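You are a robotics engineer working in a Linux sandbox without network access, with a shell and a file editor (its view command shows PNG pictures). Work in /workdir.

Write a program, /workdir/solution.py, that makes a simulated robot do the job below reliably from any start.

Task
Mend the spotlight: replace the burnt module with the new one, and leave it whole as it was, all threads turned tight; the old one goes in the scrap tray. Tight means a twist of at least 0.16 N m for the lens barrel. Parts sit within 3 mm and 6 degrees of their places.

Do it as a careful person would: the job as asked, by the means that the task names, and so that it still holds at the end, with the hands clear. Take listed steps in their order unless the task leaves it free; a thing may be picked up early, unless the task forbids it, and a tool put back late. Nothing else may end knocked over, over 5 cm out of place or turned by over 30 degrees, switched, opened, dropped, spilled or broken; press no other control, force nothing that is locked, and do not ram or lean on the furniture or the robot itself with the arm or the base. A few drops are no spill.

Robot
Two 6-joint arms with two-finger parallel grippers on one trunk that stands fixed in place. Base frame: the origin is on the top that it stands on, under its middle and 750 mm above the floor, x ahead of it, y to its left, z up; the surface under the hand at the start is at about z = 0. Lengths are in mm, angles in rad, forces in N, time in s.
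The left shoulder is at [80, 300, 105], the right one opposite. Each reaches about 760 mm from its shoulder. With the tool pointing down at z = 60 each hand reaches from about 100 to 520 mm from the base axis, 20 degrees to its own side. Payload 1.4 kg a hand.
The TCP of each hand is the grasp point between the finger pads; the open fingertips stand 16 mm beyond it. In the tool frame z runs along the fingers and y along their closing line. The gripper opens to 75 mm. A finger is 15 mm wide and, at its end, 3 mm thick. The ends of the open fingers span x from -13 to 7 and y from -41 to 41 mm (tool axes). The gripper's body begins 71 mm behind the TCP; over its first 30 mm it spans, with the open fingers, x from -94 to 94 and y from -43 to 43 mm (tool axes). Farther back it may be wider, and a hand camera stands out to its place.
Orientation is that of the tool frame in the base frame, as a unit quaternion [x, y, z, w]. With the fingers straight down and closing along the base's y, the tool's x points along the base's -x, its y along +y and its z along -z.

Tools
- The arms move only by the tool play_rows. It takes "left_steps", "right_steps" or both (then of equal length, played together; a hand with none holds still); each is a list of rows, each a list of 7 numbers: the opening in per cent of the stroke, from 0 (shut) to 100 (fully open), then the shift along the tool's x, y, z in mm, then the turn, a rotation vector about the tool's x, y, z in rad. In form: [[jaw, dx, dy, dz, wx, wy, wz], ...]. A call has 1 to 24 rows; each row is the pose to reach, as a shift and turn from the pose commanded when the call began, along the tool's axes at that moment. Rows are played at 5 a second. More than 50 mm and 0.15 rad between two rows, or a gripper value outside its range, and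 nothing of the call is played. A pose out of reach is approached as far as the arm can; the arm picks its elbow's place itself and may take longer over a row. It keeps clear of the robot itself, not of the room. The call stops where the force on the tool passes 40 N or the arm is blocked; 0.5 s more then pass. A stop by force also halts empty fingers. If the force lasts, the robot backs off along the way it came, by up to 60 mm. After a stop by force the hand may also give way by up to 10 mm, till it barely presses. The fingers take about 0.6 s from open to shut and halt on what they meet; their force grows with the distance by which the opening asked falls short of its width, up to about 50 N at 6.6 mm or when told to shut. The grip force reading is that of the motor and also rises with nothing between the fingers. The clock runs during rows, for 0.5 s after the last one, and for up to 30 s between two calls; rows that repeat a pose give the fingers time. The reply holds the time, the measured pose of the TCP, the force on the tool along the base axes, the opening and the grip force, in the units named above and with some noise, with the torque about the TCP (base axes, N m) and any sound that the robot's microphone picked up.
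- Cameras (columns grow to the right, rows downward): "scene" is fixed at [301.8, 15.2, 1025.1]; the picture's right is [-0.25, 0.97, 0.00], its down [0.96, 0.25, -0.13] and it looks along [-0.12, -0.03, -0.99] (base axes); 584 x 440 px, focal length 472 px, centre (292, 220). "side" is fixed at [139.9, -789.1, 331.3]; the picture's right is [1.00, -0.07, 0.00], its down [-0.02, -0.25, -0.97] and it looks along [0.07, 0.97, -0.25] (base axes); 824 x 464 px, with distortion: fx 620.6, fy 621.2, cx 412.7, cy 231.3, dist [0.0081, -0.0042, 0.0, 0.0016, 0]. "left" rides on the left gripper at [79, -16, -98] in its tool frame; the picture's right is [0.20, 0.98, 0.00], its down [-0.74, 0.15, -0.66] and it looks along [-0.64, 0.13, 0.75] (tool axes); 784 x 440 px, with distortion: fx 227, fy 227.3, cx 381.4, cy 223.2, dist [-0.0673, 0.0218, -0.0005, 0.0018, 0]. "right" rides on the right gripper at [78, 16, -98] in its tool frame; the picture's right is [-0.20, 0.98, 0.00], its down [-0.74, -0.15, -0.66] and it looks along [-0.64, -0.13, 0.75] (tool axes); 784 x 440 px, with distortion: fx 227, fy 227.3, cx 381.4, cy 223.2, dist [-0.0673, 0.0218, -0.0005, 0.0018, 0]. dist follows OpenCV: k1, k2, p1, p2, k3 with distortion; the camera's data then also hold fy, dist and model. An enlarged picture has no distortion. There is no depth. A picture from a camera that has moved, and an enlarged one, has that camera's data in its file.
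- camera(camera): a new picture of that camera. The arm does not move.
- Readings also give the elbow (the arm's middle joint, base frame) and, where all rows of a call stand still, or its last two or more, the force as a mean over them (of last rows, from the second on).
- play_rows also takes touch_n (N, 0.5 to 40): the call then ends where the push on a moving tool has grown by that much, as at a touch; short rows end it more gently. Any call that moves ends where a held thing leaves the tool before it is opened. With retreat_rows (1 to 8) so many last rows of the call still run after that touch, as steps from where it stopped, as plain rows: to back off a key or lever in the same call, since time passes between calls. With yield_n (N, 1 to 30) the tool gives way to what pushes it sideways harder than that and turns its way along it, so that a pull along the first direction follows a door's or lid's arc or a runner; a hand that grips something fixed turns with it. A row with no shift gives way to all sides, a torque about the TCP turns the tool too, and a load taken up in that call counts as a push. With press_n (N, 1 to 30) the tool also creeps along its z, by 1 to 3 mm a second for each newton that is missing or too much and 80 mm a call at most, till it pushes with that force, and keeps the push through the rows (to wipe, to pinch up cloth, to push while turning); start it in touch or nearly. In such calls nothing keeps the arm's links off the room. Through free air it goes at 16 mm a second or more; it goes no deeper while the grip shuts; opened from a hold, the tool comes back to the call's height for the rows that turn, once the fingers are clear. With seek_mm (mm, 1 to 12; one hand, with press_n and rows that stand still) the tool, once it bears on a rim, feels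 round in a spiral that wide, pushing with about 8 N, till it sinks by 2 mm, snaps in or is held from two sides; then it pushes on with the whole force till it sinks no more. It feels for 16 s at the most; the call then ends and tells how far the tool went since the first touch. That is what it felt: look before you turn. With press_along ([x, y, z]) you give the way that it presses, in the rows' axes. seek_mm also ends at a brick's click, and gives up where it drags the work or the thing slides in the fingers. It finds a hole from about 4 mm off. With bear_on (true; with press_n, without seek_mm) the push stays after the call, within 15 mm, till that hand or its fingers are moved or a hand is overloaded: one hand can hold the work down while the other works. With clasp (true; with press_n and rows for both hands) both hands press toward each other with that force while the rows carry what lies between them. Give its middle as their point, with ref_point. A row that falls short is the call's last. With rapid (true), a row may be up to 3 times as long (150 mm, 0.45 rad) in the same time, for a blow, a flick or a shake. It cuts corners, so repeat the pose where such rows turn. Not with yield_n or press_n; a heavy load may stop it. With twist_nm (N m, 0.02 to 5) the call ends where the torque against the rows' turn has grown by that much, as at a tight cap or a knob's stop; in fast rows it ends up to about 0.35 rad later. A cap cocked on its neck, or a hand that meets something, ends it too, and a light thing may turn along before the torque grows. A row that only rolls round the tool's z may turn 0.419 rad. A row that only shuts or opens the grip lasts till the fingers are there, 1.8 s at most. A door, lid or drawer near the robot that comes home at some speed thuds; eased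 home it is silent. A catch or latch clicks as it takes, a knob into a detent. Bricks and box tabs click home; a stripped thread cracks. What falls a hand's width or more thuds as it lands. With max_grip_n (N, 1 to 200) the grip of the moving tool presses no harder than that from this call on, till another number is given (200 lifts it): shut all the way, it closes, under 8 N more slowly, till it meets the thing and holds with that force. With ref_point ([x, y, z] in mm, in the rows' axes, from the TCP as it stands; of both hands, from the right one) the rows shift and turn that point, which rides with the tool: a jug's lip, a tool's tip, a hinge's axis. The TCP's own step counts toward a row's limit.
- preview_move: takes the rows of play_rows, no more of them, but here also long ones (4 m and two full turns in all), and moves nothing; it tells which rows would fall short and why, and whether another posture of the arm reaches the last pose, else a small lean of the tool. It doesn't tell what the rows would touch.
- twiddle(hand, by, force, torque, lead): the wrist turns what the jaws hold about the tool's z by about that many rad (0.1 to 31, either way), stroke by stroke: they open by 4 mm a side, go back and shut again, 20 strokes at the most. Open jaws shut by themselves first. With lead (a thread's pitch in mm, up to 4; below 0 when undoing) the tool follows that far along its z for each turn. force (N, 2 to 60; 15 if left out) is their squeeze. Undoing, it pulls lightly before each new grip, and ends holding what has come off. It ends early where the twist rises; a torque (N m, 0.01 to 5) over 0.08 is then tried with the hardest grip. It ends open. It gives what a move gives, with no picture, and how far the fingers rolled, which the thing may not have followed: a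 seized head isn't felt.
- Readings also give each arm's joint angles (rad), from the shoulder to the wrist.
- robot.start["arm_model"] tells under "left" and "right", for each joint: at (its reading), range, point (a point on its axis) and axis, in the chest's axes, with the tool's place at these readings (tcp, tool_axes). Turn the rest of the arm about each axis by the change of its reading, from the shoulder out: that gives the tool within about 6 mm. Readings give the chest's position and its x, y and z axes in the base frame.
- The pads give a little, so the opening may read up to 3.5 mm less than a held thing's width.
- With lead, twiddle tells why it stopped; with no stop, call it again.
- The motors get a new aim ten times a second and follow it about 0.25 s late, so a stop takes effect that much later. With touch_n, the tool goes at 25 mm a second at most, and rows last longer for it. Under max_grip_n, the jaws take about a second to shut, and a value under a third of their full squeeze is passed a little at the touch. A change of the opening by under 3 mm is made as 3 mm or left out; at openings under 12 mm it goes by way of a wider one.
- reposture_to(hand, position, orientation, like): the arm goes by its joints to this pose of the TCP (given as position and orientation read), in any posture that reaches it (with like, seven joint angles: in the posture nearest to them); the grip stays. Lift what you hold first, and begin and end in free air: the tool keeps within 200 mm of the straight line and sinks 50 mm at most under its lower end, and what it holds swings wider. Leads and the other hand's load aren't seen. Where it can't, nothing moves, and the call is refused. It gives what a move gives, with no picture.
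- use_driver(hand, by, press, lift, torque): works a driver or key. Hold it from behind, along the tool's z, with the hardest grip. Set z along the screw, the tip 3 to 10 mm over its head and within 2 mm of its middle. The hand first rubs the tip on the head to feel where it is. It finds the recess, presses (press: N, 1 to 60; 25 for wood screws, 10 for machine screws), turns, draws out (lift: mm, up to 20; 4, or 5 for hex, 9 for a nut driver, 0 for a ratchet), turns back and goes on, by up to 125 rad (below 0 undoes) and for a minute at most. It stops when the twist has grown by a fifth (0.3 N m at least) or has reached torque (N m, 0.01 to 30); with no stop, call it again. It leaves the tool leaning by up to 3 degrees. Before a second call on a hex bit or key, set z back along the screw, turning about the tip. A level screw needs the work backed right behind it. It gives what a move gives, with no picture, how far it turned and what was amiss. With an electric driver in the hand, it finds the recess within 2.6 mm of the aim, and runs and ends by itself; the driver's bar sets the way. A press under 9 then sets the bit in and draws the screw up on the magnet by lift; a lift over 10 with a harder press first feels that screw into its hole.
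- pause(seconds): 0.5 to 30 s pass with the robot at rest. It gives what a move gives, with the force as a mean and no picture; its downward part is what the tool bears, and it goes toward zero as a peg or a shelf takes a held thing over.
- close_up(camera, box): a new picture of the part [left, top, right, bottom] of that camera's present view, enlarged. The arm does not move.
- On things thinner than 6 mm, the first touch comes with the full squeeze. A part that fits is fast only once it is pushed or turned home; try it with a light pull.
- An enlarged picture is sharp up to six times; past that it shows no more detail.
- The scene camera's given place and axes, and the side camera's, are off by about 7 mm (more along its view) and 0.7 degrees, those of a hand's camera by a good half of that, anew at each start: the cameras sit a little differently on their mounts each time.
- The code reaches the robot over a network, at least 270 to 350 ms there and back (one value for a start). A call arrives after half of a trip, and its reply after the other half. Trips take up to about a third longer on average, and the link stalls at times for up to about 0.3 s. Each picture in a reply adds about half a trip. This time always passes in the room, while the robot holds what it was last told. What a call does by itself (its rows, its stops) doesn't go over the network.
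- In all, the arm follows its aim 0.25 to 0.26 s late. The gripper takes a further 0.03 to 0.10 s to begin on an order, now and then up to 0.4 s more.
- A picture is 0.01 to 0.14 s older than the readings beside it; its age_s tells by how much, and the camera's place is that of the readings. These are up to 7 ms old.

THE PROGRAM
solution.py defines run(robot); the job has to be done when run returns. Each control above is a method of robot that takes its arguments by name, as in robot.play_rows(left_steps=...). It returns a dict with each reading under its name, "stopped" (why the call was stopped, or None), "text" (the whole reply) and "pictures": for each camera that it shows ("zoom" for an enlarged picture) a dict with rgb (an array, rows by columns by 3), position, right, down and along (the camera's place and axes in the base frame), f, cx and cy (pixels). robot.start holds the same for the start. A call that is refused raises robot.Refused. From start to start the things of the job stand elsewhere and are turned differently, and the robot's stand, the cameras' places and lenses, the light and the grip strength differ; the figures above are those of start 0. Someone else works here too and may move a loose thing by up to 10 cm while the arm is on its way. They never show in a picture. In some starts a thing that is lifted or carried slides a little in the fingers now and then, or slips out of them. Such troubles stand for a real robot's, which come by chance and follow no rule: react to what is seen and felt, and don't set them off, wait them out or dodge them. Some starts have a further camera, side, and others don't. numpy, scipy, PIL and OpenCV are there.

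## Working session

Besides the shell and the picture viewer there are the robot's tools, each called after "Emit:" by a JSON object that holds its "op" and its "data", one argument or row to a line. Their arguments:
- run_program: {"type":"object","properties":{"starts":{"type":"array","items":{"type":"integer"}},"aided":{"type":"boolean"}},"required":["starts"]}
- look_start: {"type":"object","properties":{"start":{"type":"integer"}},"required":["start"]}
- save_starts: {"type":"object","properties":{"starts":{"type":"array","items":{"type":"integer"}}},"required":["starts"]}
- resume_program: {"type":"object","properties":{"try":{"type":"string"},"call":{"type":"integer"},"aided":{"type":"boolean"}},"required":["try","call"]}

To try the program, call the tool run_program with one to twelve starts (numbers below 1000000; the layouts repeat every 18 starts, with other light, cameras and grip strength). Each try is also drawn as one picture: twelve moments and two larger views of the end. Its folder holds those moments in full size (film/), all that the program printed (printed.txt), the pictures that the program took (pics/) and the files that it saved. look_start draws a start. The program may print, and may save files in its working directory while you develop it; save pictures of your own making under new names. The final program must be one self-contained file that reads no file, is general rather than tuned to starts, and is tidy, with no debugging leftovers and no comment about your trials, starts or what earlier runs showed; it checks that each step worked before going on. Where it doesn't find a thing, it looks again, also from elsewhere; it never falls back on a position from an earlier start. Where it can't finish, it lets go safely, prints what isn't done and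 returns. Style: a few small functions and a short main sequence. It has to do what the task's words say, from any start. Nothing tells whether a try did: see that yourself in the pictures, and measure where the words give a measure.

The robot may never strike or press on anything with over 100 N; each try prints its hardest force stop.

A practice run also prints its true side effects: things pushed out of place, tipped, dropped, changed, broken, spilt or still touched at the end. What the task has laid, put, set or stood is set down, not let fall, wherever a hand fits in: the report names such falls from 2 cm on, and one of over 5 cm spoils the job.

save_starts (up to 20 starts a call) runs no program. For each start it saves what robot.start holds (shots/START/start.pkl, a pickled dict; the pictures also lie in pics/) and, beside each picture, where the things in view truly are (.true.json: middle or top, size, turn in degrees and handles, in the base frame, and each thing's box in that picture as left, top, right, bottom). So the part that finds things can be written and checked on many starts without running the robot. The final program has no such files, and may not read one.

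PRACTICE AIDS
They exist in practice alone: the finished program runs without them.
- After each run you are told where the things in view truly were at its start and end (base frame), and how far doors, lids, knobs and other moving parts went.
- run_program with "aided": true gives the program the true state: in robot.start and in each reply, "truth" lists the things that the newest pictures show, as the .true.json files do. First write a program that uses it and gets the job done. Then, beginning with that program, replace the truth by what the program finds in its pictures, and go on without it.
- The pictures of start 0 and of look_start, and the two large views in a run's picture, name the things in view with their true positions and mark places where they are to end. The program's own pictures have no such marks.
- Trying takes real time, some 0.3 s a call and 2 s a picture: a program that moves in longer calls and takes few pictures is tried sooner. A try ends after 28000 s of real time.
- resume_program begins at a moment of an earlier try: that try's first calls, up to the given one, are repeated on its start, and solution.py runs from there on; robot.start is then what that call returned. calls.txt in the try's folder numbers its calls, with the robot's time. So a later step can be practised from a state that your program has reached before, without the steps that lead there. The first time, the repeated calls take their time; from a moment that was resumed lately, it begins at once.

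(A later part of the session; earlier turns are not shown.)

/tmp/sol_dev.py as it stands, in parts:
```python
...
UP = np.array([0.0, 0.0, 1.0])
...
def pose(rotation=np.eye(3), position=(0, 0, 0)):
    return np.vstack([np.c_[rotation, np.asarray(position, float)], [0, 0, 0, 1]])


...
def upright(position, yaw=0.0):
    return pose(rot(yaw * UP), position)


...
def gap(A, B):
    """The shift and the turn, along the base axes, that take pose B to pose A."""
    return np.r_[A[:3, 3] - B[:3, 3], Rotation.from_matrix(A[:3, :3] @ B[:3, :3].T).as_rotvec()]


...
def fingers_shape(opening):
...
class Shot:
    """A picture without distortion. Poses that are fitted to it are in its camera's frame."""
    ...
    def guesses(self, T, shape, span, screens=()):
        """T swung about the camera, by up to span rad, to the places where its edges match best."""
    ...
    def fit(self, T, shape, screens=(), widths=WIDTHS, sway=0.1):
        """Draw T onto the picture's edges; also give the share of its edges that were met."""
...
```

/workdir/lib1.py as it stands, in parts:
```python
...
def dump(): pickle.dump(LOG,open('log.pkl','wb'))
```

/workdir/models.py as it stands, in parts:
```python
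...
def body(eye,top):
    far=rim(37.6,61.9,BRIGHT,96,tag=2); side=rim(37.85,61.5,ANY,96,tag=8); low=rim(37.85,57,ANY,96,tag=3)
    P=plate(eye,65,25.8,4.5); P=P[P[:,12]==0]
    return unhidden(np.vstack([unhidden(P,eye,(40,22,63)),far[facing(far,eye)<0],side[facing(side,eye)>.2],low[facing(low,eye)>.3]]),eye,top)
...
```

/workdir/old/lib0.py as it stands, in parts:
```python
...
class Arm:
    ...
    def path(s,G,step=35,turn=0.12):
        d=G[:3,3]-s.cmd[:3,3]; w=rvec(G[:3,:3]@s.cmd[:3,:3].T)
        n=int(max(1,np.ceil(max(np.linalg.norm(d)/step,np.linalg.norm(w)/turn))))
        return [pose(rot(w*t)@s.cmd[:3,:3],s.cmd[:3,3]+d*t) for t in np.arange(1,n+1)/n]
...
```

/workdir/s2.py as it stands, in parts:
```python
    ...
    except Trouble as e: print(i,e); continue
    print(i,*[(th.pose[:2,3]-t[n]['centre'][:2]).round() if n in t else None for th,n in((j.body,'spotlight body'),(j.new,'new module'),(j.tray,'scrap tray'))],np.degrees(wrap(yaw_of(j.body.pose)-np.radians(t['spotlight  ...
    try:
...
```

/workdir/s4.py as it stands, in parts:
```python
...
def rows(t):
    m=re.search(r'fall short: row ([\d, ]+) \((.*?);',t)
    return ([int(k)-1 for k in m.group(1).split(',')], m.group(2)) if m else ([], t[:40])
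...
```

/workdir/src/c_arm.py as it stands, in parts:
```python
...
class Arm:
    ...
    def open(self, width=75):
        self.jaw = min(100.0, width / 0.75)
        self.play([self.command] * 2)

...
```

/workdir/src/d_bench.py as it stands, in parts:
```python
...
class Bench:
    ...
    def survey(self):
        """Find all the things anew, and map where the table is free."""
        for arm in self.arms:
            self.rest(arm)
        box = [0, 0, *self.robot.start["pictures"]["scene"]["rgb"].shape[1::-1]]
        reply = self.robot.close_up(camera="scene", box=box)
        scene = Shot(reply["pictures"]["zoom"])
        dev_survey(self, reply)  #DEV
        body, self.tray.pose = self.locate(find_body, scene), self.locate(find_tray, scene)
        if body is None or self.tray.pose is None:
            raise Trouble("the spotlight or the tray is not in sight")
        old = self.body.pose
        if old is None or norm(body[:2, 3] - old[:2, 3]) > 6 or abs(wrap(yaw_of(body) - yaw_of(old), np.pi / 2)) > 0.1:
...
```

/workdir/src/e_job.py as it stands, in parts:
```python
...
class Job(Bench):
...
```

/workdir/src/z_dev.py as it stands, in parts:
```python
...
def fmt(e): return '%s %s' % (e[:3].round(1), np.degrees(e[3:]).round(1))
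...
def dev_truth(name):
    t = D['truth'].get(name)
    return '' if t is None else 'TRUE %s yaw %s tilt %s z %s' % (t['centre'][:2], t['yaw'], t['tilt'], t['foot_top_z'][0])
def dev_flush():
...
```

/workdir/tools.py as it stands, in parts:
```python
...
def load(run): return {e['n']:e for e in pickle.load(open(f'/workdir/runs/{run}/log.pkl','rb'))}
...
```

View /workdir/v/a.png

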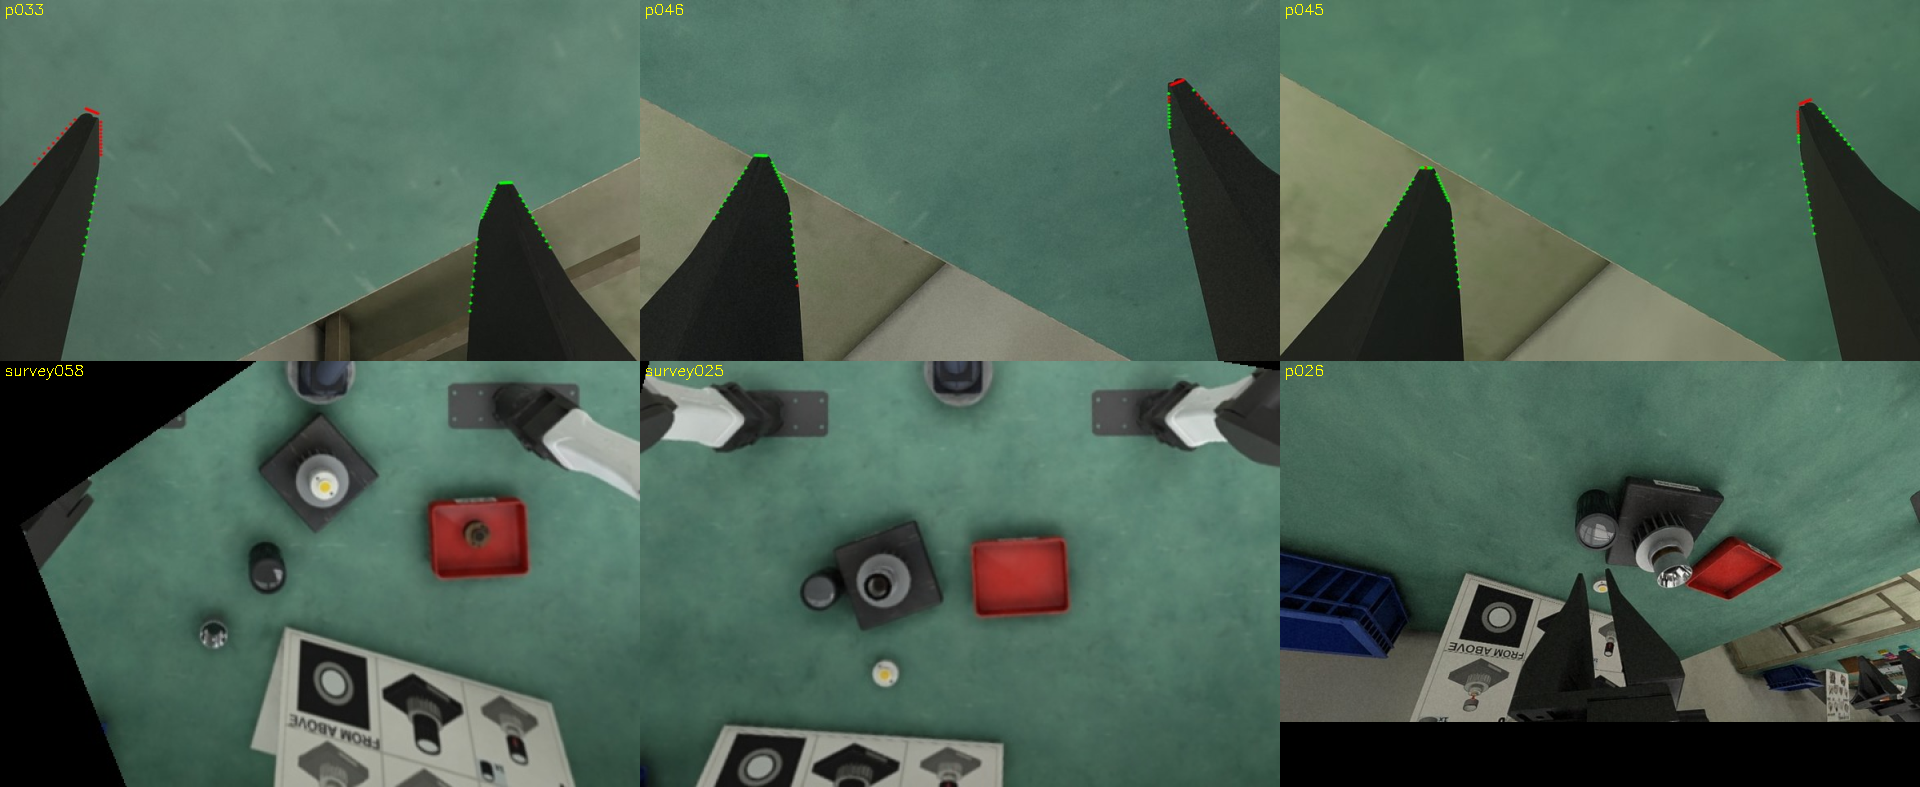

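```bash
cd /workdir && cat > s9.py <<'E'
exec(open('tools.py').read())
import os
cache='/tmp/cal.pkl'
if not os.path.exists(cache):
    C=[]
    for run in sorted(glob.glob('runs/019_*')+glob.glob('runs/023_*')):
        L=load(run[5:]); seen=set()
        for m in re.finditer(r'^\[(\d+) \d+s\] mount (\w+)',open(run+'/printed.txt').read(),re.M):
            if m[2] not in seen: seen.add(m[2]); C.append((run[5:],L[int(m[1])]))
    pickle.dump(C,open(cache,'wb'))
for run,e in pickle.load(open(cache,'rb')):
    shot=Shot(e['pic']); edges=fingers_shape(e['opening']); out=[]
    for sway in (0.002,0.005,0.01):
        fits=[]
        for depth in (-12,-6,0,6,12):
            T=upright(depth*UP)@inv(e['mount'])
            T=pose(T[:3,:3],next(shot.guesses(T,lambda eye:edges,0.1),T)[:3,3])
            fits.append(shot.fit(T,lambda eye:edges,sway=sway))
        T,sh=max(fits,key=lambda f:f[1]); g=gap(inv(T),e['mount'])
        out.append('%.2f(%d) %s'%(sh,sum(f[1]>sh-.05 for f in fits),fmt(g)))
    print(run[4:],e['side'][0],' | '.join(out))
E
python3 s9.py
```

```text
start0 l 0.95(3) [-0.1  3.8  3.4] [-0.1 -0.   0.1] | 0.95(2) [0.  3.7 3.7] [-0.2 -0.1  0.1] | 0.94(2) [0.3 3.6 3.9] [-0.2 -0.2  0.1]
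start0 r 0.95(4) [ 7.1 -6.3 -5.9] [-0.  -0.   0.1] | 0.96(4) [ 7.1 -6.1 -5.9] [-0.  -0.1  0.2] | 0.99(3) [ 7.3 -5.8 -5.7] [ 0.1 -0.2  0.3]
start1 r 0.93(2) [ 0.3  0.1 11.5] [-0.  -0.   0.1] | 0.94(3) [ 0.4  0.2 11.6] [-0.  -0.1  0.1] | 0.94(3) [ 0.7  0.3 11.8] [-0.  -0.3  0.1]
start2 r 0.96(3) [-2.4 -2.  -1.7] [ 0. -0. -0.] | 0.96(3) [-2.2 -1.9 -1.5] [ 0.1 -0.1 -0. ] | 0.96(3) [-1.8 -1.8 -1.2] [ 0.1 -0.3  0. ]
start2 l 0.84(2) [ 7.2  1.6 -3.8] [-0.1 -0.   0.1] | 0.96(2) [ 7.4  1.8 -3.5] [-0.2 -0.1  0.3] | 0.96(2) [ 7.7  2.1 -3.3] [-0.1 -0.2  0.4]
start27 r 0.91(2) [ 3.2 -0.2  2.5] [-0.1 -0.   0.1] | 0.96(2) [ 3.1 -0.1  2.4] [-0.2 -0.   0.2] | 0.96(2) [ 3.1 -0.   2.4] [-0.2 -0.   0.3]
start4 r 0.95(2) [ 5.9  0.4 -1.9] [-0. -0.  0.] | 0.96(2) [ 6.   0.4 -1.9] [-0. -0. -0.] | 0.97(2) [ 6.1  0.3 -1.8] [-0.1 -0.1 -0. ]
start42 r 0.95(2) [ 4.9 -2.4  3.1] [-0. -0. -0.] | 0.97(2) [ 5.  -2.7  3.1] [-0.1 -0.  -0.1] | 0.99(2) [ 5.  -3.5  2.9] [-0.4  0.  -0.3]
start42 l 0.91(2) [-1.3 -0.7 11.2] [ 0. -0. -0.] | 0.91(2) [-1.2 -0.7 11.3] [ 0.  -0.1 -0. ] | 0.90(2) [-1.1 -0.6 11.4] [ 0.1 -0.2  0. ]
start10 r 0.72(2) [ 1.2 -2.   0.9] [-0.  -0.   0.1] | 0.96(2) [ 1.1 -2.4  0.8] [-0.4 -0.1  0.2] | 0.97(2) [ 1.4 -2.8  0.9] [-0.5 -0.2  0.1]
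start10 l 0.62(3) [2.1 4.5 6.8] [-0.  0.  0.] | 0.99(2) [2.4 4.3 7.4] [-0.4 -0.   0.3] | 0.97(2) [2.6 4.  7.6] [-0.5 -0.1  0.3]
start11 l 0.99(2) [ 7.7 -1.5 -6.5] [ 0. -0. -0.] | 0.97(2) [ 7.8 -1.3 -6.5] [ 0.1 -0.   0. ] | 0.99(2) [ 7.9 -1.1 -6.5] [ 0.1 -0.1  0.1]
start11 r 0.97(2) [-0.8  3.7  0.2] [-0.1 -0.   0.1] | 0.96(2) [-0.8  3.5  0.1] [-0.2  0.   0.1] | 0.97(2) [-0.8  3.2  0. ] [-0.2  0.  -0. ]
start12 l 0.99(3) [ 3.3  5.2 -2. ] [-0.1 -0.   0.1] | 1.00(3) [ 3.3  5.2 -1.9] [-0.2 -0.   0.2] | 1.00(2) [ 3.4  5.2 -1.8] [-0.2 -0.1  0.2]
start12 r 0.76(3) [ 6.7 -1.7 -4.7] [ 0.1  0.  -0.1] | 0.94(3) [ 6.7 -1.9 -4.5] [ 0.2  0.  -0.3] | 0.99(3) [ 6.7 -2.2 -4.5] [ 0.1  0.  -0.3]
start13 r 0.93(2) [-1.6 -0.7  6.6] [ 0.1 -0.  -0.1] | 0.95(3) [-1.4 -1.   6.8] [ 0.  -0.1 -0.2] | 0.95(2) [-1.2 -1.3  6.9] [-0.1 -0.2 -0.3]
start14 l 0.99(2) [ 0.5 -2.8  0. ] [-0. -0.  0.] | 0.99(2) [ 0.5 -2.8  0. ] [-0. -0.  0.] | 0.99(2) [ 0.6 -2.8  0.1] [-0.  -0.1 -0. ]
start14 r 0.72(3) [-3.1 -2.4  4.4] [-0.  0.  0.] | 0.97(3) [-3.4 -2.4  4. ] [-0.2  0.   0.3] | 0.99(2) [-3.6 -2.4  3.9] [-0.2  0.1  0.3]
start15 r 0.94(2) [-2.6  0.8  6.3] [-0.1 -0.   0.1] | 0.94(2) [-2.4  0.5  6.3] [-0.2 -0.1  0.1] | 0.94(3) [-2.2  0.2  6.5] [-0.3 -0.2  0. ]
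start2 r 0.96(3) [-2.4 -2.  -1.7] [ 0. -0. -0.] | 0.96(3) [-2.2 -1.9 -1.5] [ 0.1 -0.1 -0. ] | 0.96(3) [-1.8 -1.8 -1.2] [ 0.1 -0.3  0. ]
start2 l 0.86(2) [ 7.2  1.6 -3.8] [-0.1 -0.   0.1] | 0.96(2) [ 7.4  1.7 -3.5] [-0.2 -0.1  0.3] | 0.97(2) [ 7.6  1.9 -3.4] [-0.2 -0.2  0.4]
start3 r 0.97(2) [0.4 1.8 0.7] [-0.1 -0.   0.1] | 0.96(2) [0.5 1.7 0.7] [-0.1 -0.1  0.1] | 1.00(2) [0.7 1.5 0.9] [-0.2 -0.2  0. ]
start3 l 0.96(2) [-3.1 -2.5  5.6] [-0.1 -0.   0.1] | 0.96(2) [-3.  -2.5  5.7] [-0.1 -0.1  0.1] | 0.97(2) [-2.8 -2.4  5.9] [-0.1 -0.2  0.1]
start42 r 0.95(2) [ 4.9 -2.4  3.1] [-0. -0. -0.] | 0.97(2) [ 5.  -2.7  3.1] [-0.1 -0.  -0.1] | 0.99(2) [ 5.  -3.5  2.9] [-0.4  0.  -0.3]
start5 r 0.95(3) [ 6.4 -1.8  5.2] [-0. -0. -0.] | 0.96(3) [ 6.4 -1.9  5.2] [-0.1 -0.  -0.1] | 0.96(3) [ 6.5 -2.2  5.2] [-0.1 -0.  -0.1]
start5 l 0.95(4) [ 0.9  2.4 -1.8] [ 0.  -0.  -0.1] | 0.95(2) [ 1.   2.3 -1.7] [ 0.1 -0.1 -0.1] | 0.96(2) [ 1.3  2.3 -1.4] [ 0.  -0.3 -0.1]
start7 r 0.94(2) [-2.3 -0.5  2.8] [ 0.1 -0.  -0.1] | 0.96(2) [-2.1 -0.3  2.9] [ 0.2 -0.1 -0.2] | 0.97(3) [-2.  -0.1  3.1] [ 0.3 -0.1 -0.1]
start8 r 0.96(3) [ 0.9 -0.7 -2.4] [-0.1 -0.   0.1] | 0.99(3) [ 1.  -0.7 -2.3] [-0.1 -0.1  0.1] | 0.99(3) [ 1.2 -0.7 -2.2] [-0.1 -0.2  0.1]
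start8 l 0.96(2) [ 1.1 -2.1  1.7] [ 0. -0. -0.] | 0.96(2) [ 1.2 -1.8  1.7] [ 0.1 -0.1  0. ] | 0.96(2) [ 1.7 -1.4  1.9] [ 0.3 -0.3  0.1]
```

```bash
cd /workdir && for d in runs/023_*; do echo $d $(grep -c "touch_n': 5} .* stopped" $d/printed.txt) $(grep -c "  miss" $d/printed.txt); done; grep -A2 "touch_n': 5} .* stopped" runs/023_*/printed.txt | grep "see .* at " | sed -E 's/.*start([0-9]+).*see ([a-z]+).* at (.*) TRUE.*/\1 \2 \3/' | head -50
cat > s10.py <<'E'
exec(open('tools.py').read()); import os
cache='/tmp/sur.pkl'
if not os.path.exists(cache) or 'new' in sys.argv:
    C=[]
    for run in sorted(glob.glob('runs/02[3-9]_*/log.pkl')+glob.glob('runs/0[3-9]*/log.pkl')):
        last=None
        for e in pickle.load(open(run,'rb')):
            if e['n']<0 and e['loose']!=last and e['truth']: last=e['loose']; C.append((run.split('/')[1],e))
    pickle.dump(C,open(cache,'wb'))
C=pickle.load(open(cache,'rb'))
dev_image=lambda *a:None; dev_survey=lambda *a:None; rows=[]
def dev(*a):
    if a[0]=='find': rows.append(a[1:])
S=pickle.load(open('shots/0/start.pkl','rb')); stat={}
for run,e in C:
    class R:
        start=S
        def close_up(self,camera,box): return {'pictures':{'zoom':e['pic']}}
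    j=Job(R()); j.rest=lambda a:None; j.locate=lambda f,sc,*a:f(sc,*a); j.search=lambda *a:None; j.loose=[t for t in (j.barrel,j.new,j.burnt,j.cup) if t.name in e['loose']]; j.stack=[]
    rows.clear()
    try: j.survey()
    except Exception as x: print(run,repr(x))
    off=j.body.pose[:2,3]-e['truth']['spotlight body']['centre'][:2]
    for r in rows:
        t=e['truth'].get(r[0]); d=norm(r[2][:2]-off-t['centre'][:2]) if t else -1
        if d>15 or d<0: print(run,r[0],'off',round(d),'score %.2f'%r[1],t and t['foot_top_z'])
        else: stat.setdefault(r[0],[]).append((r[1],r[5],*r[3]))
for k,v in stat.items(): v=np.array(v); print(k,len(v),'own',np.sort(v[:,0])[:5],'next',np.sort(v[:,1])[-4:],'colour',v[:,2:].min(0),np.median(v[:,2:],0),v[:,2:].max(0))
E
python3 s10.py new
```

```text
runs/023_start10 2 2
runs/023_start11 6 15
runs/023_start12 7 17
runs/023_start13 0 0
runs/023_start14 6 11
runs/023_start15 6 13
runs/023_start2 6 11
runs/023_start3 7 18
runs/023_start42 7 13
runs/023_start5 4 5
runs/023_start7 6 13
runs/023_start8 5 14
11 new [ 0.3 -0.3 74.1] [ 0.3 -0.2  0.2]
11 reflector [-0.1  0.1 85.1] [  -0.2   -0.3 -145.3]
11 lens [ 0.4 -0.5 67.7] [   0.1   -0.4 -140.5]
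12 new [-0.  -0.2 74.1] [ 0.3 -0.3  0.1]
12 reflector [ 0.6  0.6 85.1] [   0.2    0.2 -172.5]
12 lens [ 3.3 -1.6 73.7] [  0.4  -0.5 174.4]
12 lens [ 0.1 -0.1 68.1] [ -0.2  -0.1 174.2]
14 new [ 0.5  0.  74. ] [ 0.3  0.  -0. ]
14 reflector [-0.8  0.4 85.1] [   0.    -0.3 -135.7]
14 lens [ 0.1 -0.1 68. ] [  -0.1   -0.1 -114.2]
15 new [ 0.1  0.  73.9] [ -0.3  -0.1 180. ]
15 reflector [ 2.2  1.3 81.3] [ -1.8   2.3 -44. ]
15 lens [ 0.1  0.1 68.3] [-0.  -0.1  8.7]
2 new [ 0.5  0.1 74.1] [ -0.2   0.2 180. ]
2 reflector [ 0.5 -0.5 85.3] [   0.2   -0.1 -134.5]
2 lens [ 0.1  0.  68.2] [   0.    -0.1 -137.7]
3 new [ 0.  -0.5 74.1] [   0.2   -0.2 -180. ]
3 reflector [ 0.4  0.8 85.1] [   0.1   -0.4 -171.5]
3 lens [ 0.2  0.  68.1] [   0.1   -0.  -125. ]
42 new [-0.4 -0.2 74.1] [   0.4    0.1 -179.7]
42 reflector [ 0.5  0.8 85.1] [  0.4  -0.2 -32.2]
42 lens [ 2.3  2.4 73.4] [ -0.9   0.3 -50.6]
42 lens [ 0.2  0.1 68. ] [  0.1  -0.1 -50.8]
5 new [ 0.1 -0.5 74.2] [ 0.1 -0.1  0. ]
7 new [-0.1  0.3 74.1] [   1.     0.1 -180. ]
7 reflector [ 0.9  0.2 85.2] [   0.4   -0.  -137.1]
7 lens [ 0.1  0.1 68.2] [  0.1  -0.  -92.3]
8 new [-0.2 -0.2 74. ] [ -0.   -0.5 179.9]
8 reflector [ 0.5 -0.1 85.1] [  0.5  -0.1 -66.2]
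8 lens [ 0.3 -0.3 67.9] [ -0.   -0.3 -87.5]
023_start13 Trouble('the reflector cup is not in sight')
023_start13 reflector cup off 201 score 0.21 [85.0, 107.0]
023_start3 reflector cup off 492 score 0.77 [0.0, 22.0]
023_start3 reflector cup off 492 score 0.78 [0.0, 22.0]
023_start5 Trouble('the reflector cup is not in sight')
023_start5 burnt module off 423 score 0.63 [4.0, 21.0]
023_start5 reflector cup off 422 score 0.39 [0.0, 22.0]
new module 46 own [0.74 0.74 0.93 0.93 0.93] next [0.7  0.71 0.73 0.75] colour [172.07 166.83 134.51] [191.57 186.77 154.92] [215.14 206.46 175.  ]
lens barrel 55 own [0.71 0.71 0.88 0.89 0.9 ] next [0.38 0.42 0.42 0.45] colour [42.36 45.84 44.21] [60.88 64.46 62.85] [78.86 79.72 79.28]
reflector cup 30 own [0.74 0.74 0.75 0.76 0.78] next [0.32 0.34 0.34 0.34] colour [45.07 55.05 50.36] [57.36 68.23 63.3 ] [77.51 84.42 81.77]
burnt module 39 own [0.63 0.7  0.72 0.72 0.72] next [0.63 0.63 0.63 0.64] colour [71.29 53.21 36.24] [76.86 57.03 39.86] [84.32 64.26 46.63]
```

```bash
cd /workdir && ls && wc -l src/*.py && cat src/a_geom.py src/b_edges.py
```

```text
__pycache__
build.sh
e5.py
ed.py
geo.py
kin.py
lib1.py
models.py
mont.py
old
pics
rep.sh
runs
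s1.py
s10.py
s2.py
s3.py
s4.py
s5.py
s6.py
s7.py
s8.py
s9.py
shots
solution.py
src
start0
t8.py
tools.py
trk.py
v
x1.py
x2.py
x3.py
x3a.py
   72 src/a_geom.py
  236 src/b_edges.py
  198 src/c_arm.py
  250 src/d_bench.py
  318 src/e_job.py
   40 src/z_dev.py
 1114 total
"""Mend the spotlight: swap its burnt module for the new one and close it tight again.

The scene camera gives rough places. Exact places come from the hand cameras, by fitting each
thing's edges to an enlarged picture; the same fits correct the arms' own pose readings.
Lengths are in mm, angles in rad, forces in N. A pose is a 4 x 4 matrix.
"""
from contextlib import suppress

import cv2
import numpy as np
from numpy.linalg import inv, norm
from scipy.spatial.transform import Rotation

UP = np.array([0.0, 0.0, 1.0])
FLIP = np.diag([-1.0, 1.0, -1.0])    # the tool's axes with the fingers straight down
NECK_TOP, PIN_TOP = 74.0, 81.0       # heights on the spotlight's body
THREAD_TOP = 68.0                    # where the barrel rests before its thread takes
PIN_OFFSET = 14.5                    # the pins and the modules' holes, from the axis
PITCH = 2.0                          # of the barrel's thread
TIGHT = 0.35                         # N m as read: the 0.16 asked for, and ample for joint friction
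FINGER_REACH = 17.5                  # how far a leaning fingertip hangs below the TCP


class Trouble(Exception):
    """A step did not work."""


# ---------------------------------------------------------------- poses

def pose(rotation=np.eye(3), position=(0, 0, 0)):
    return np.vstack([np.c_[rotation, np.asarray(position, float)], [0, 0, 0, 1]])


def rot(vector):
    return Rotation.from_rotvec(vector).as_matrix()


def upright(position, yaw=0.0):
    return pose(rot(yaw * UP), position)


def yaw_of(T):
    return np.arctan2(-T[0, 1], T[1, 1])


def at_height(T, z):
    return pose(T[:3, :3], [T[0, 3], T[1, 3], z])


def apply(T, points):
    return np.asarray(points, float) @ T[:3, :3].T + T[:3, 3]


def gap(A, B):
    """The shift and the turn, along the base axes, that take pose B to pose A."""
    return np.r_[A[:3, 3] - B[:3, 3], Rotation.from_matrix(A[:3, :3] @ B[:3, :3].T).as_rotvec()]


def nudge(T, change):
    return pose(rot(change[3:]) @ T[:3, :3], T[:3, 3] + change[:3])


def wrap(angle, period=2 * np.pi):
    return (angle + period / 2) % period - period / 2


def hand_pose(point, heading, lean):
    """The tool with a point between its fingertips; they lean toward the heading."""
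    facing = rot(heading * UP)
    return pose(facing @ rot([0, -lean, 0]) @ FLIP, point - 2.5 * facing[:, 0])


# ---------------------------------------------------------------- what the things look like
# A shape lists the edges seen from an eye, in the thing's own frame. Each row holds a point, the
# tangent, the outward direction and the colour step from outside to inside (zeros: any step).

BRIGHT = np.full(3, 1 / 3)
DARK, ANY = -BRIGHT, np.zeros(3)
NOT_GREEN, YELLOW = np.array([1.0, -1, 0]), np.array([0.4, 0.1, -0.5])


def edge(points, *directions):
    return np.hstack([points] + [np.broadcast_to(d, points.shape) for d in directions])


def rim(radius, z, step=ANY, n=60, x=0.0):
    angle = np.linspace(0, 2 * np.pi, n, endpoint=False)
    out = np.c_[np.cos(angle), np.sin(angle), 0 * angle]
    return edge(out * radius + [x, 0, z], np.cross(UP, out), out, step)


def near(edges, eye, least=0.1):
    """Those edges that face the eye."""
    sight = eye - edges[:, :3]
    return edges[(sight * edges[:, 6:9]).sum(1) > least * norm(sight[:, :2], axis=1)]


def far(edges, eye):
    return edges[((eye - edges[:, :3]) * edges[:, 6:9]).sum(1) < 0]


def flanks(eye, radius, low, high, step=ANY, n=8, x=0.0):
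    """The two outlines of an upright cylinder."""
    middle = np.arctan2(eye[1], eye[0] - x)
    half = np.arccos(min(1, radius / np.hypot(eye[0] - x, eye[1])))
    outs = [rot((middle + side * half) * UP)[:, 0] for side in (-1, 1)]
    line = np.linspace([x, 0, low], [x, 0, high], n)
    return np.vstack([edge(line + radius * out, UP, out, step) for out in outs])


def hidden(points, eye, radius, low, high):
    """Which points an upright cylinder at the origin hides from the eye."""
    sight = eye - points
    ends = (np.array([[low], [high]]) - points[:, 2]) / (sight[:, 2] + 1e-9)
    first, last = np.maximum(ends.min(0), 0), np.minimum(ends.max(0), 1)
    nearest = -(points[:, :2] * sight[:, :2]).sum(1) / ((sight[:, :2] ** 2).sum(1) + 1e-9)
    passing = points[:, :2] + np.clip(nearest, first, last)[:, None] * sight[:, :2]
    return (first < last) & (norm(passing, axis=1) < radius)


def past(edges, eye, *cylinder):
    return edges[~hidden(edges[:, :3], eye, *cylinder)]


def plate_shape(eye):
    """The far sides of the foot plate, whose upper edges are rounded."""
    edges = []
    for quarter in range(4):
        out, along = rot(quarter * np.pi / 2 * UP)[:, :2].T
        centre = 60.5 * out + 21.3 * UP
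        normal = np.cross(eye - centre, along)
        normal *= np.sign(normal @ out) / norm(normal)
        if eye @ out < 65:
            line = np.linspace(-56 * along, 56 * along, 25)
            edges.append(edge(centre + 4.5 * normal + line, along, normal, NOT_GREEN))
    return past(np.vstack(edges), eye, 40, 22, 63)


def body_shape(eye):
    flange = [far(rim(37.6, 61.9, BRIGHT, 96), eye), near(rim(37.85, 61.5, ANY, 96), eye, 0.2),
              near(rim(37.85, 57, ANY, 96), eye, 0.3)]
    neck = [near(rim(21, NECK_TOP), eye, 0), near(rim(21.95, NECK_TOP - 1), eye, 0)]
    return np.vstack([past(np.vstack([plate_shape(eye)] + flange), eye, 23, 63, 75)] + neck)


def pins_shape(eye):
    return np.vstack([flanks(eye, 1.6, NECK_TOP + 1, PIN_TOP - 2, YELLOW, 8, x)
                      for x in (-PIN_OFFSET, PIN_OFFSET)])


def holes_shape(eye):
    holes = [rim(2.1, 11, DARK, 16, x) for x in (-PIN_OFFSET, PIN_OFFSET)]
    return past(np.vstack(holes), eye, 10.6, 11.2, 17.5)


def module_shape(eye, top, diode):
    return np.vstack([near(rim(19, 0), eye), flanks(eye, 19, 2, 9, ANY, 6),
                      past(rim(19, 11, top), eye, 10.6, 11.2, 17.5), holes_shape(eye),
                      near(rim(10, 16, ANY, 40), eye, 0), rim(7.45, 17, diode, 40)])


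def new_shape(eye):
    return module_shape(eye, BRIGHT, YELLOW)


def burnt_shape(eye):
    return module_shape(eye, ANY, ANY)


def cup_shape(eye):
    return np.vstack([near(rim(20, 0), eye), flanks(eye, 20, 2, 20), rim(20, 22.2, BRIGHT)])


def barrel_shape(eye):
    wall = [near(rim(27, 0, DARK), eye), flanks(eye, 27, 4, 23, DARK), flanks(eye, 27.5, 33, 50, DARK)]
    lip = [near(rim(26.55, 58.1, BRIGHT), eye), far(rim(26.55, 58.1), eye),
           near(rim(22.6, 58.1, BRIGHT), eye, 0.4), far(rim(22.6, 58.1, DARK), eye)]
    return np.vstack(wall + lip + [near(rim(21.7, 55.2, BRIGHT), -eye, 0.5)])


def fingers_shape(opening):
    lines = [([7, 0, 16], [-3.55, 0, 16], [0, -1, 0]), ([-3.55, 0, 16], [-17.2, 0, 0], [0, -1, 0]),
             ([7, 0, 16], [7.8, 3, 16], UP), ([7.85, 2.8, 15], [7.8, 6.4, -5], [0, 1, 0])]
    one = np.vstack([edge(np.linspace(a, b, 14)[2:-2] + [0, opening / 2, 0],
                          np.subtract(b, a) / norm(np.subtract(b, a)), out, DARK)
                     for a, b, out in lines])
    return np.vstack([one, one * np.r_[np.tile([1, -1, 1], 3), 1, 1, 1]])


# ---------------------------------------------------------------- fitting a shape to a picture

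WIDTHS = (16, 10, 6, 4, 3, 2, 2)    # pixels within which a fit seeks its edges, round by round


class Shot:
    """A picture without distortion. Poses that are fitted to it are in its camera's frame."""

    def __init__(self, picture):
        self.image = cv2.GaussianBlur(picture["rgb"].astype(np.float32), (0, 0), 0.8)
        self.size = np.array(self.image.shape[1::-1])
        self.f, self.centre = picture["f"], np.array([picture["cx"], picture["cy"]]) - 0.5
        axes = np.array([picture["right"], picture["down"], picture["along"]]).T
        self.pose = pose(Rotation.from_matrix(axes).as_matrix(), picture["position"])
        self.rgb = picture["rgb"]  #DEV

    def pixels(self, points):
        return points[..., :2] / points[..., 2:] * self.f + self.centre

    def sample(self, pixels, blur=0):
        image = cv2.GaussianBlur(self.image, (0, 0), blur) if blur else self.image
        return cv2.remap(image, pixels.astype(np.float32), None, cv2.INTER_LINEAR,
                         borderMode=cv2.BORDER_REPLICATE)

    def outline(self, T, shape, screens):
        """The shape's edges that show past the screens, with their pixels and normals."""
        edges = shape(inv(T)[:3, 3])
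        points = apply(T, edges[:, :3])
        pixels = self.pixels(points)
        shown = (points[:, 2] > 20) & ((pixels > 3) & (pixels < self.size - 4)).all(1)
        for place, *cylinder in screens:
            shown &= ~hidden(apply(inv(place), points), inv(place)[:3, 3], *cylinder)
        edges, pixels = edges[shown], pixels[shown]
        along, out = (self.pixels(apply(T, edges[:, :3] + 0.1 * edges[:, k:k + 3])) - pixels
                      for k in (3, 6))
        normals = along[:, ::-1] * [1, -1] / (norm(along, axis=1)[:, None] + 1e-9)
        return edges, pixels, normals * np.sign((out * normals).sum(1))[:, None]

    def steps(self, edges, pixels, normals, width):
        """How far along each normal the likeliest colour step lies, and how clear it is."""
        offsets = np.arange(-width - 1.5, width + 1.6, 0.5)
        line = pixels[:, None] + offsets[:, None] * normals[:, None]
        profile = sum(self.sample(line + k * normals[:, None, ::-1] * [1, -1])
                      for k in (-1.5, 0, 1.5)) / 3
        step = contrast(profile[:, :-4] - profile[:, 4:], edges[:, None, 9:])
        before, here, after, offsets = step[:, :-2], step[:, 1:-1], step[:, 2:], offsets[3:-3]
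        peak = (here >= before) & (here > after) & (here > 3)
        score = peak * np.sqrt(np.clip(here, 0, 40)) * np.exp(-0.7 * (offsets / width) ** 2)
        best = np.arange(len(edges)), score.argmax(1)
        fraction = 0.25 * (before - after) / np.minimum(before - 2 * here + after, -1e-6)
        return (offsets + fraction * peak)[best], (peak * np.minimum(here / 12, 1))[best]

    def guesses(self, T, shape, span, screens=()):
        """T swung about the camera, by up to span rad, to the places where its edges match best."""
        edges, pixels, normals = self.outline(T, shape, screens)
        if len(edges) < 10:
            return
        stride = max(2.0, span * self.f / 20)
        shifts = stride * np.mgrid[-20:21, -20:21].reshape(2, -1).T
        inner, outer, left, right = (
            self.sample(pixels + shifts[:, None] + stride * way, 0.6 * stride)
            for way in (-normals, normals, normals[:, ::-1] * [1, -1], normals[:, ::-1] * [-1, 1]))
        score = contrast(inner - outer, edges[:, 9:]) - contrast(left - right, ANY)
        score = np.clip(score, 0, 15).mean(1)
        for _ in range(3):
            shift = shifts[score.argmax()]
            score[norm(shifts - shift, axis=1) < 3.5 * stride] = 0
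            old, new = (np.r_[(pixels.mean(0) + s - self.centre) / self.f, 1] for s in (0, shift))
            yield pose(rot(np.cross(old / norm(old), new / norm(new)))) @ T

    def find(self, T, shape, span, screens):
        """The best fit within span rad of T, or somewhat nearer or farther."""
        best, share = self.fit(T, shape, screens), lambda fit: fit[1]
        for scale in (1, 0.95, 1.05, 0.89, 1.12):
            for reach, widths in ((span, WIDTHS), (0.02, WIDTHS[2:])):
                if best[1] > 0.82:
                    return best
                start = T if widths is WIDTHS else best[0]
                guesses = self.guesses(pose(start[:3, :3], scale * start[:3, 3]), shape, reach, screens)
                best = max([best] + [self.fit(guess, shape, screens, widths) for guess in guesses], key=share)
        return best

    def spin(self, T, shape, angles):
        """Turn T about its axis by that angle at which small marks stand out most."""
        def match(T):
            edges = shape(inv(T)[:3, 3])
            inner, outer = (self.sample(self.pixels(apply(T, edges[:, :3] + k * edges[:, 6:9]))[None])
                            for k in (-1.0, 1.0))
            return contrast(inner - outer, edges[:, 9:]).mean()
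        return max((T @ upright(0 * UP, angle) for angle in angles), key=match)

    def fit(self, T, shape, screens=(), widths=WIDTHS, sway=0.1):
        """Draw T onto the picture's edges; also give the share of its edges that were met."""
        first, stiffness = T, 1 / np.repeat([15.0, sway], 3) ** 2
        for width in widths:
            edges, pixels, normals = self.outline(T, shape, screens)
            if len(edges) < 10:
                return first, 0.0
            offsets, clear = self.steps(edges, pixels, normals, width)
            found, scale = pixels + offsets[:, None] * normals, max(0.6, width / 4)
            for _ in range(4):
                points = apply(T, edges[:, :3])
                miss = ((found - self.pixels(points)) * normals).sum(1)
                slope = np.c_[normals, -(normals * points[:, :2]).sum(1) / points[:, 2]]
                slope = slope * self.f / points[:, 2:] @ T[:3, :3]
                J = np.c_[slope, np.cross(edges[:, :3], slope)]
                weight = clear / (2 * scale * (1 + (miss / scale) ** 2)) ** 2
                change = np.linalg.solve(
                    J.T @ (J * weight[:, None]) + np.diag(stiffness),
                    J.T @ (weight * miss) + stiffness * gap(inv(T) @ first, pose()))
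                T = T @ nudge(pose(), change)
        dev_fit(self, T, found - normals * miss[:, None], (clear > 0.3) & (abs(miss) < 1.2))  #DEV
        return T, np.sum((clear > 0.3) & (abs(miss) < 1.2)) / max(len(edges), 60)


def contrast(difference, step):
    return np.where(step.any(-1), (difference * step).sum(-1), norm(difference, axis=-1) / 1.7)
```

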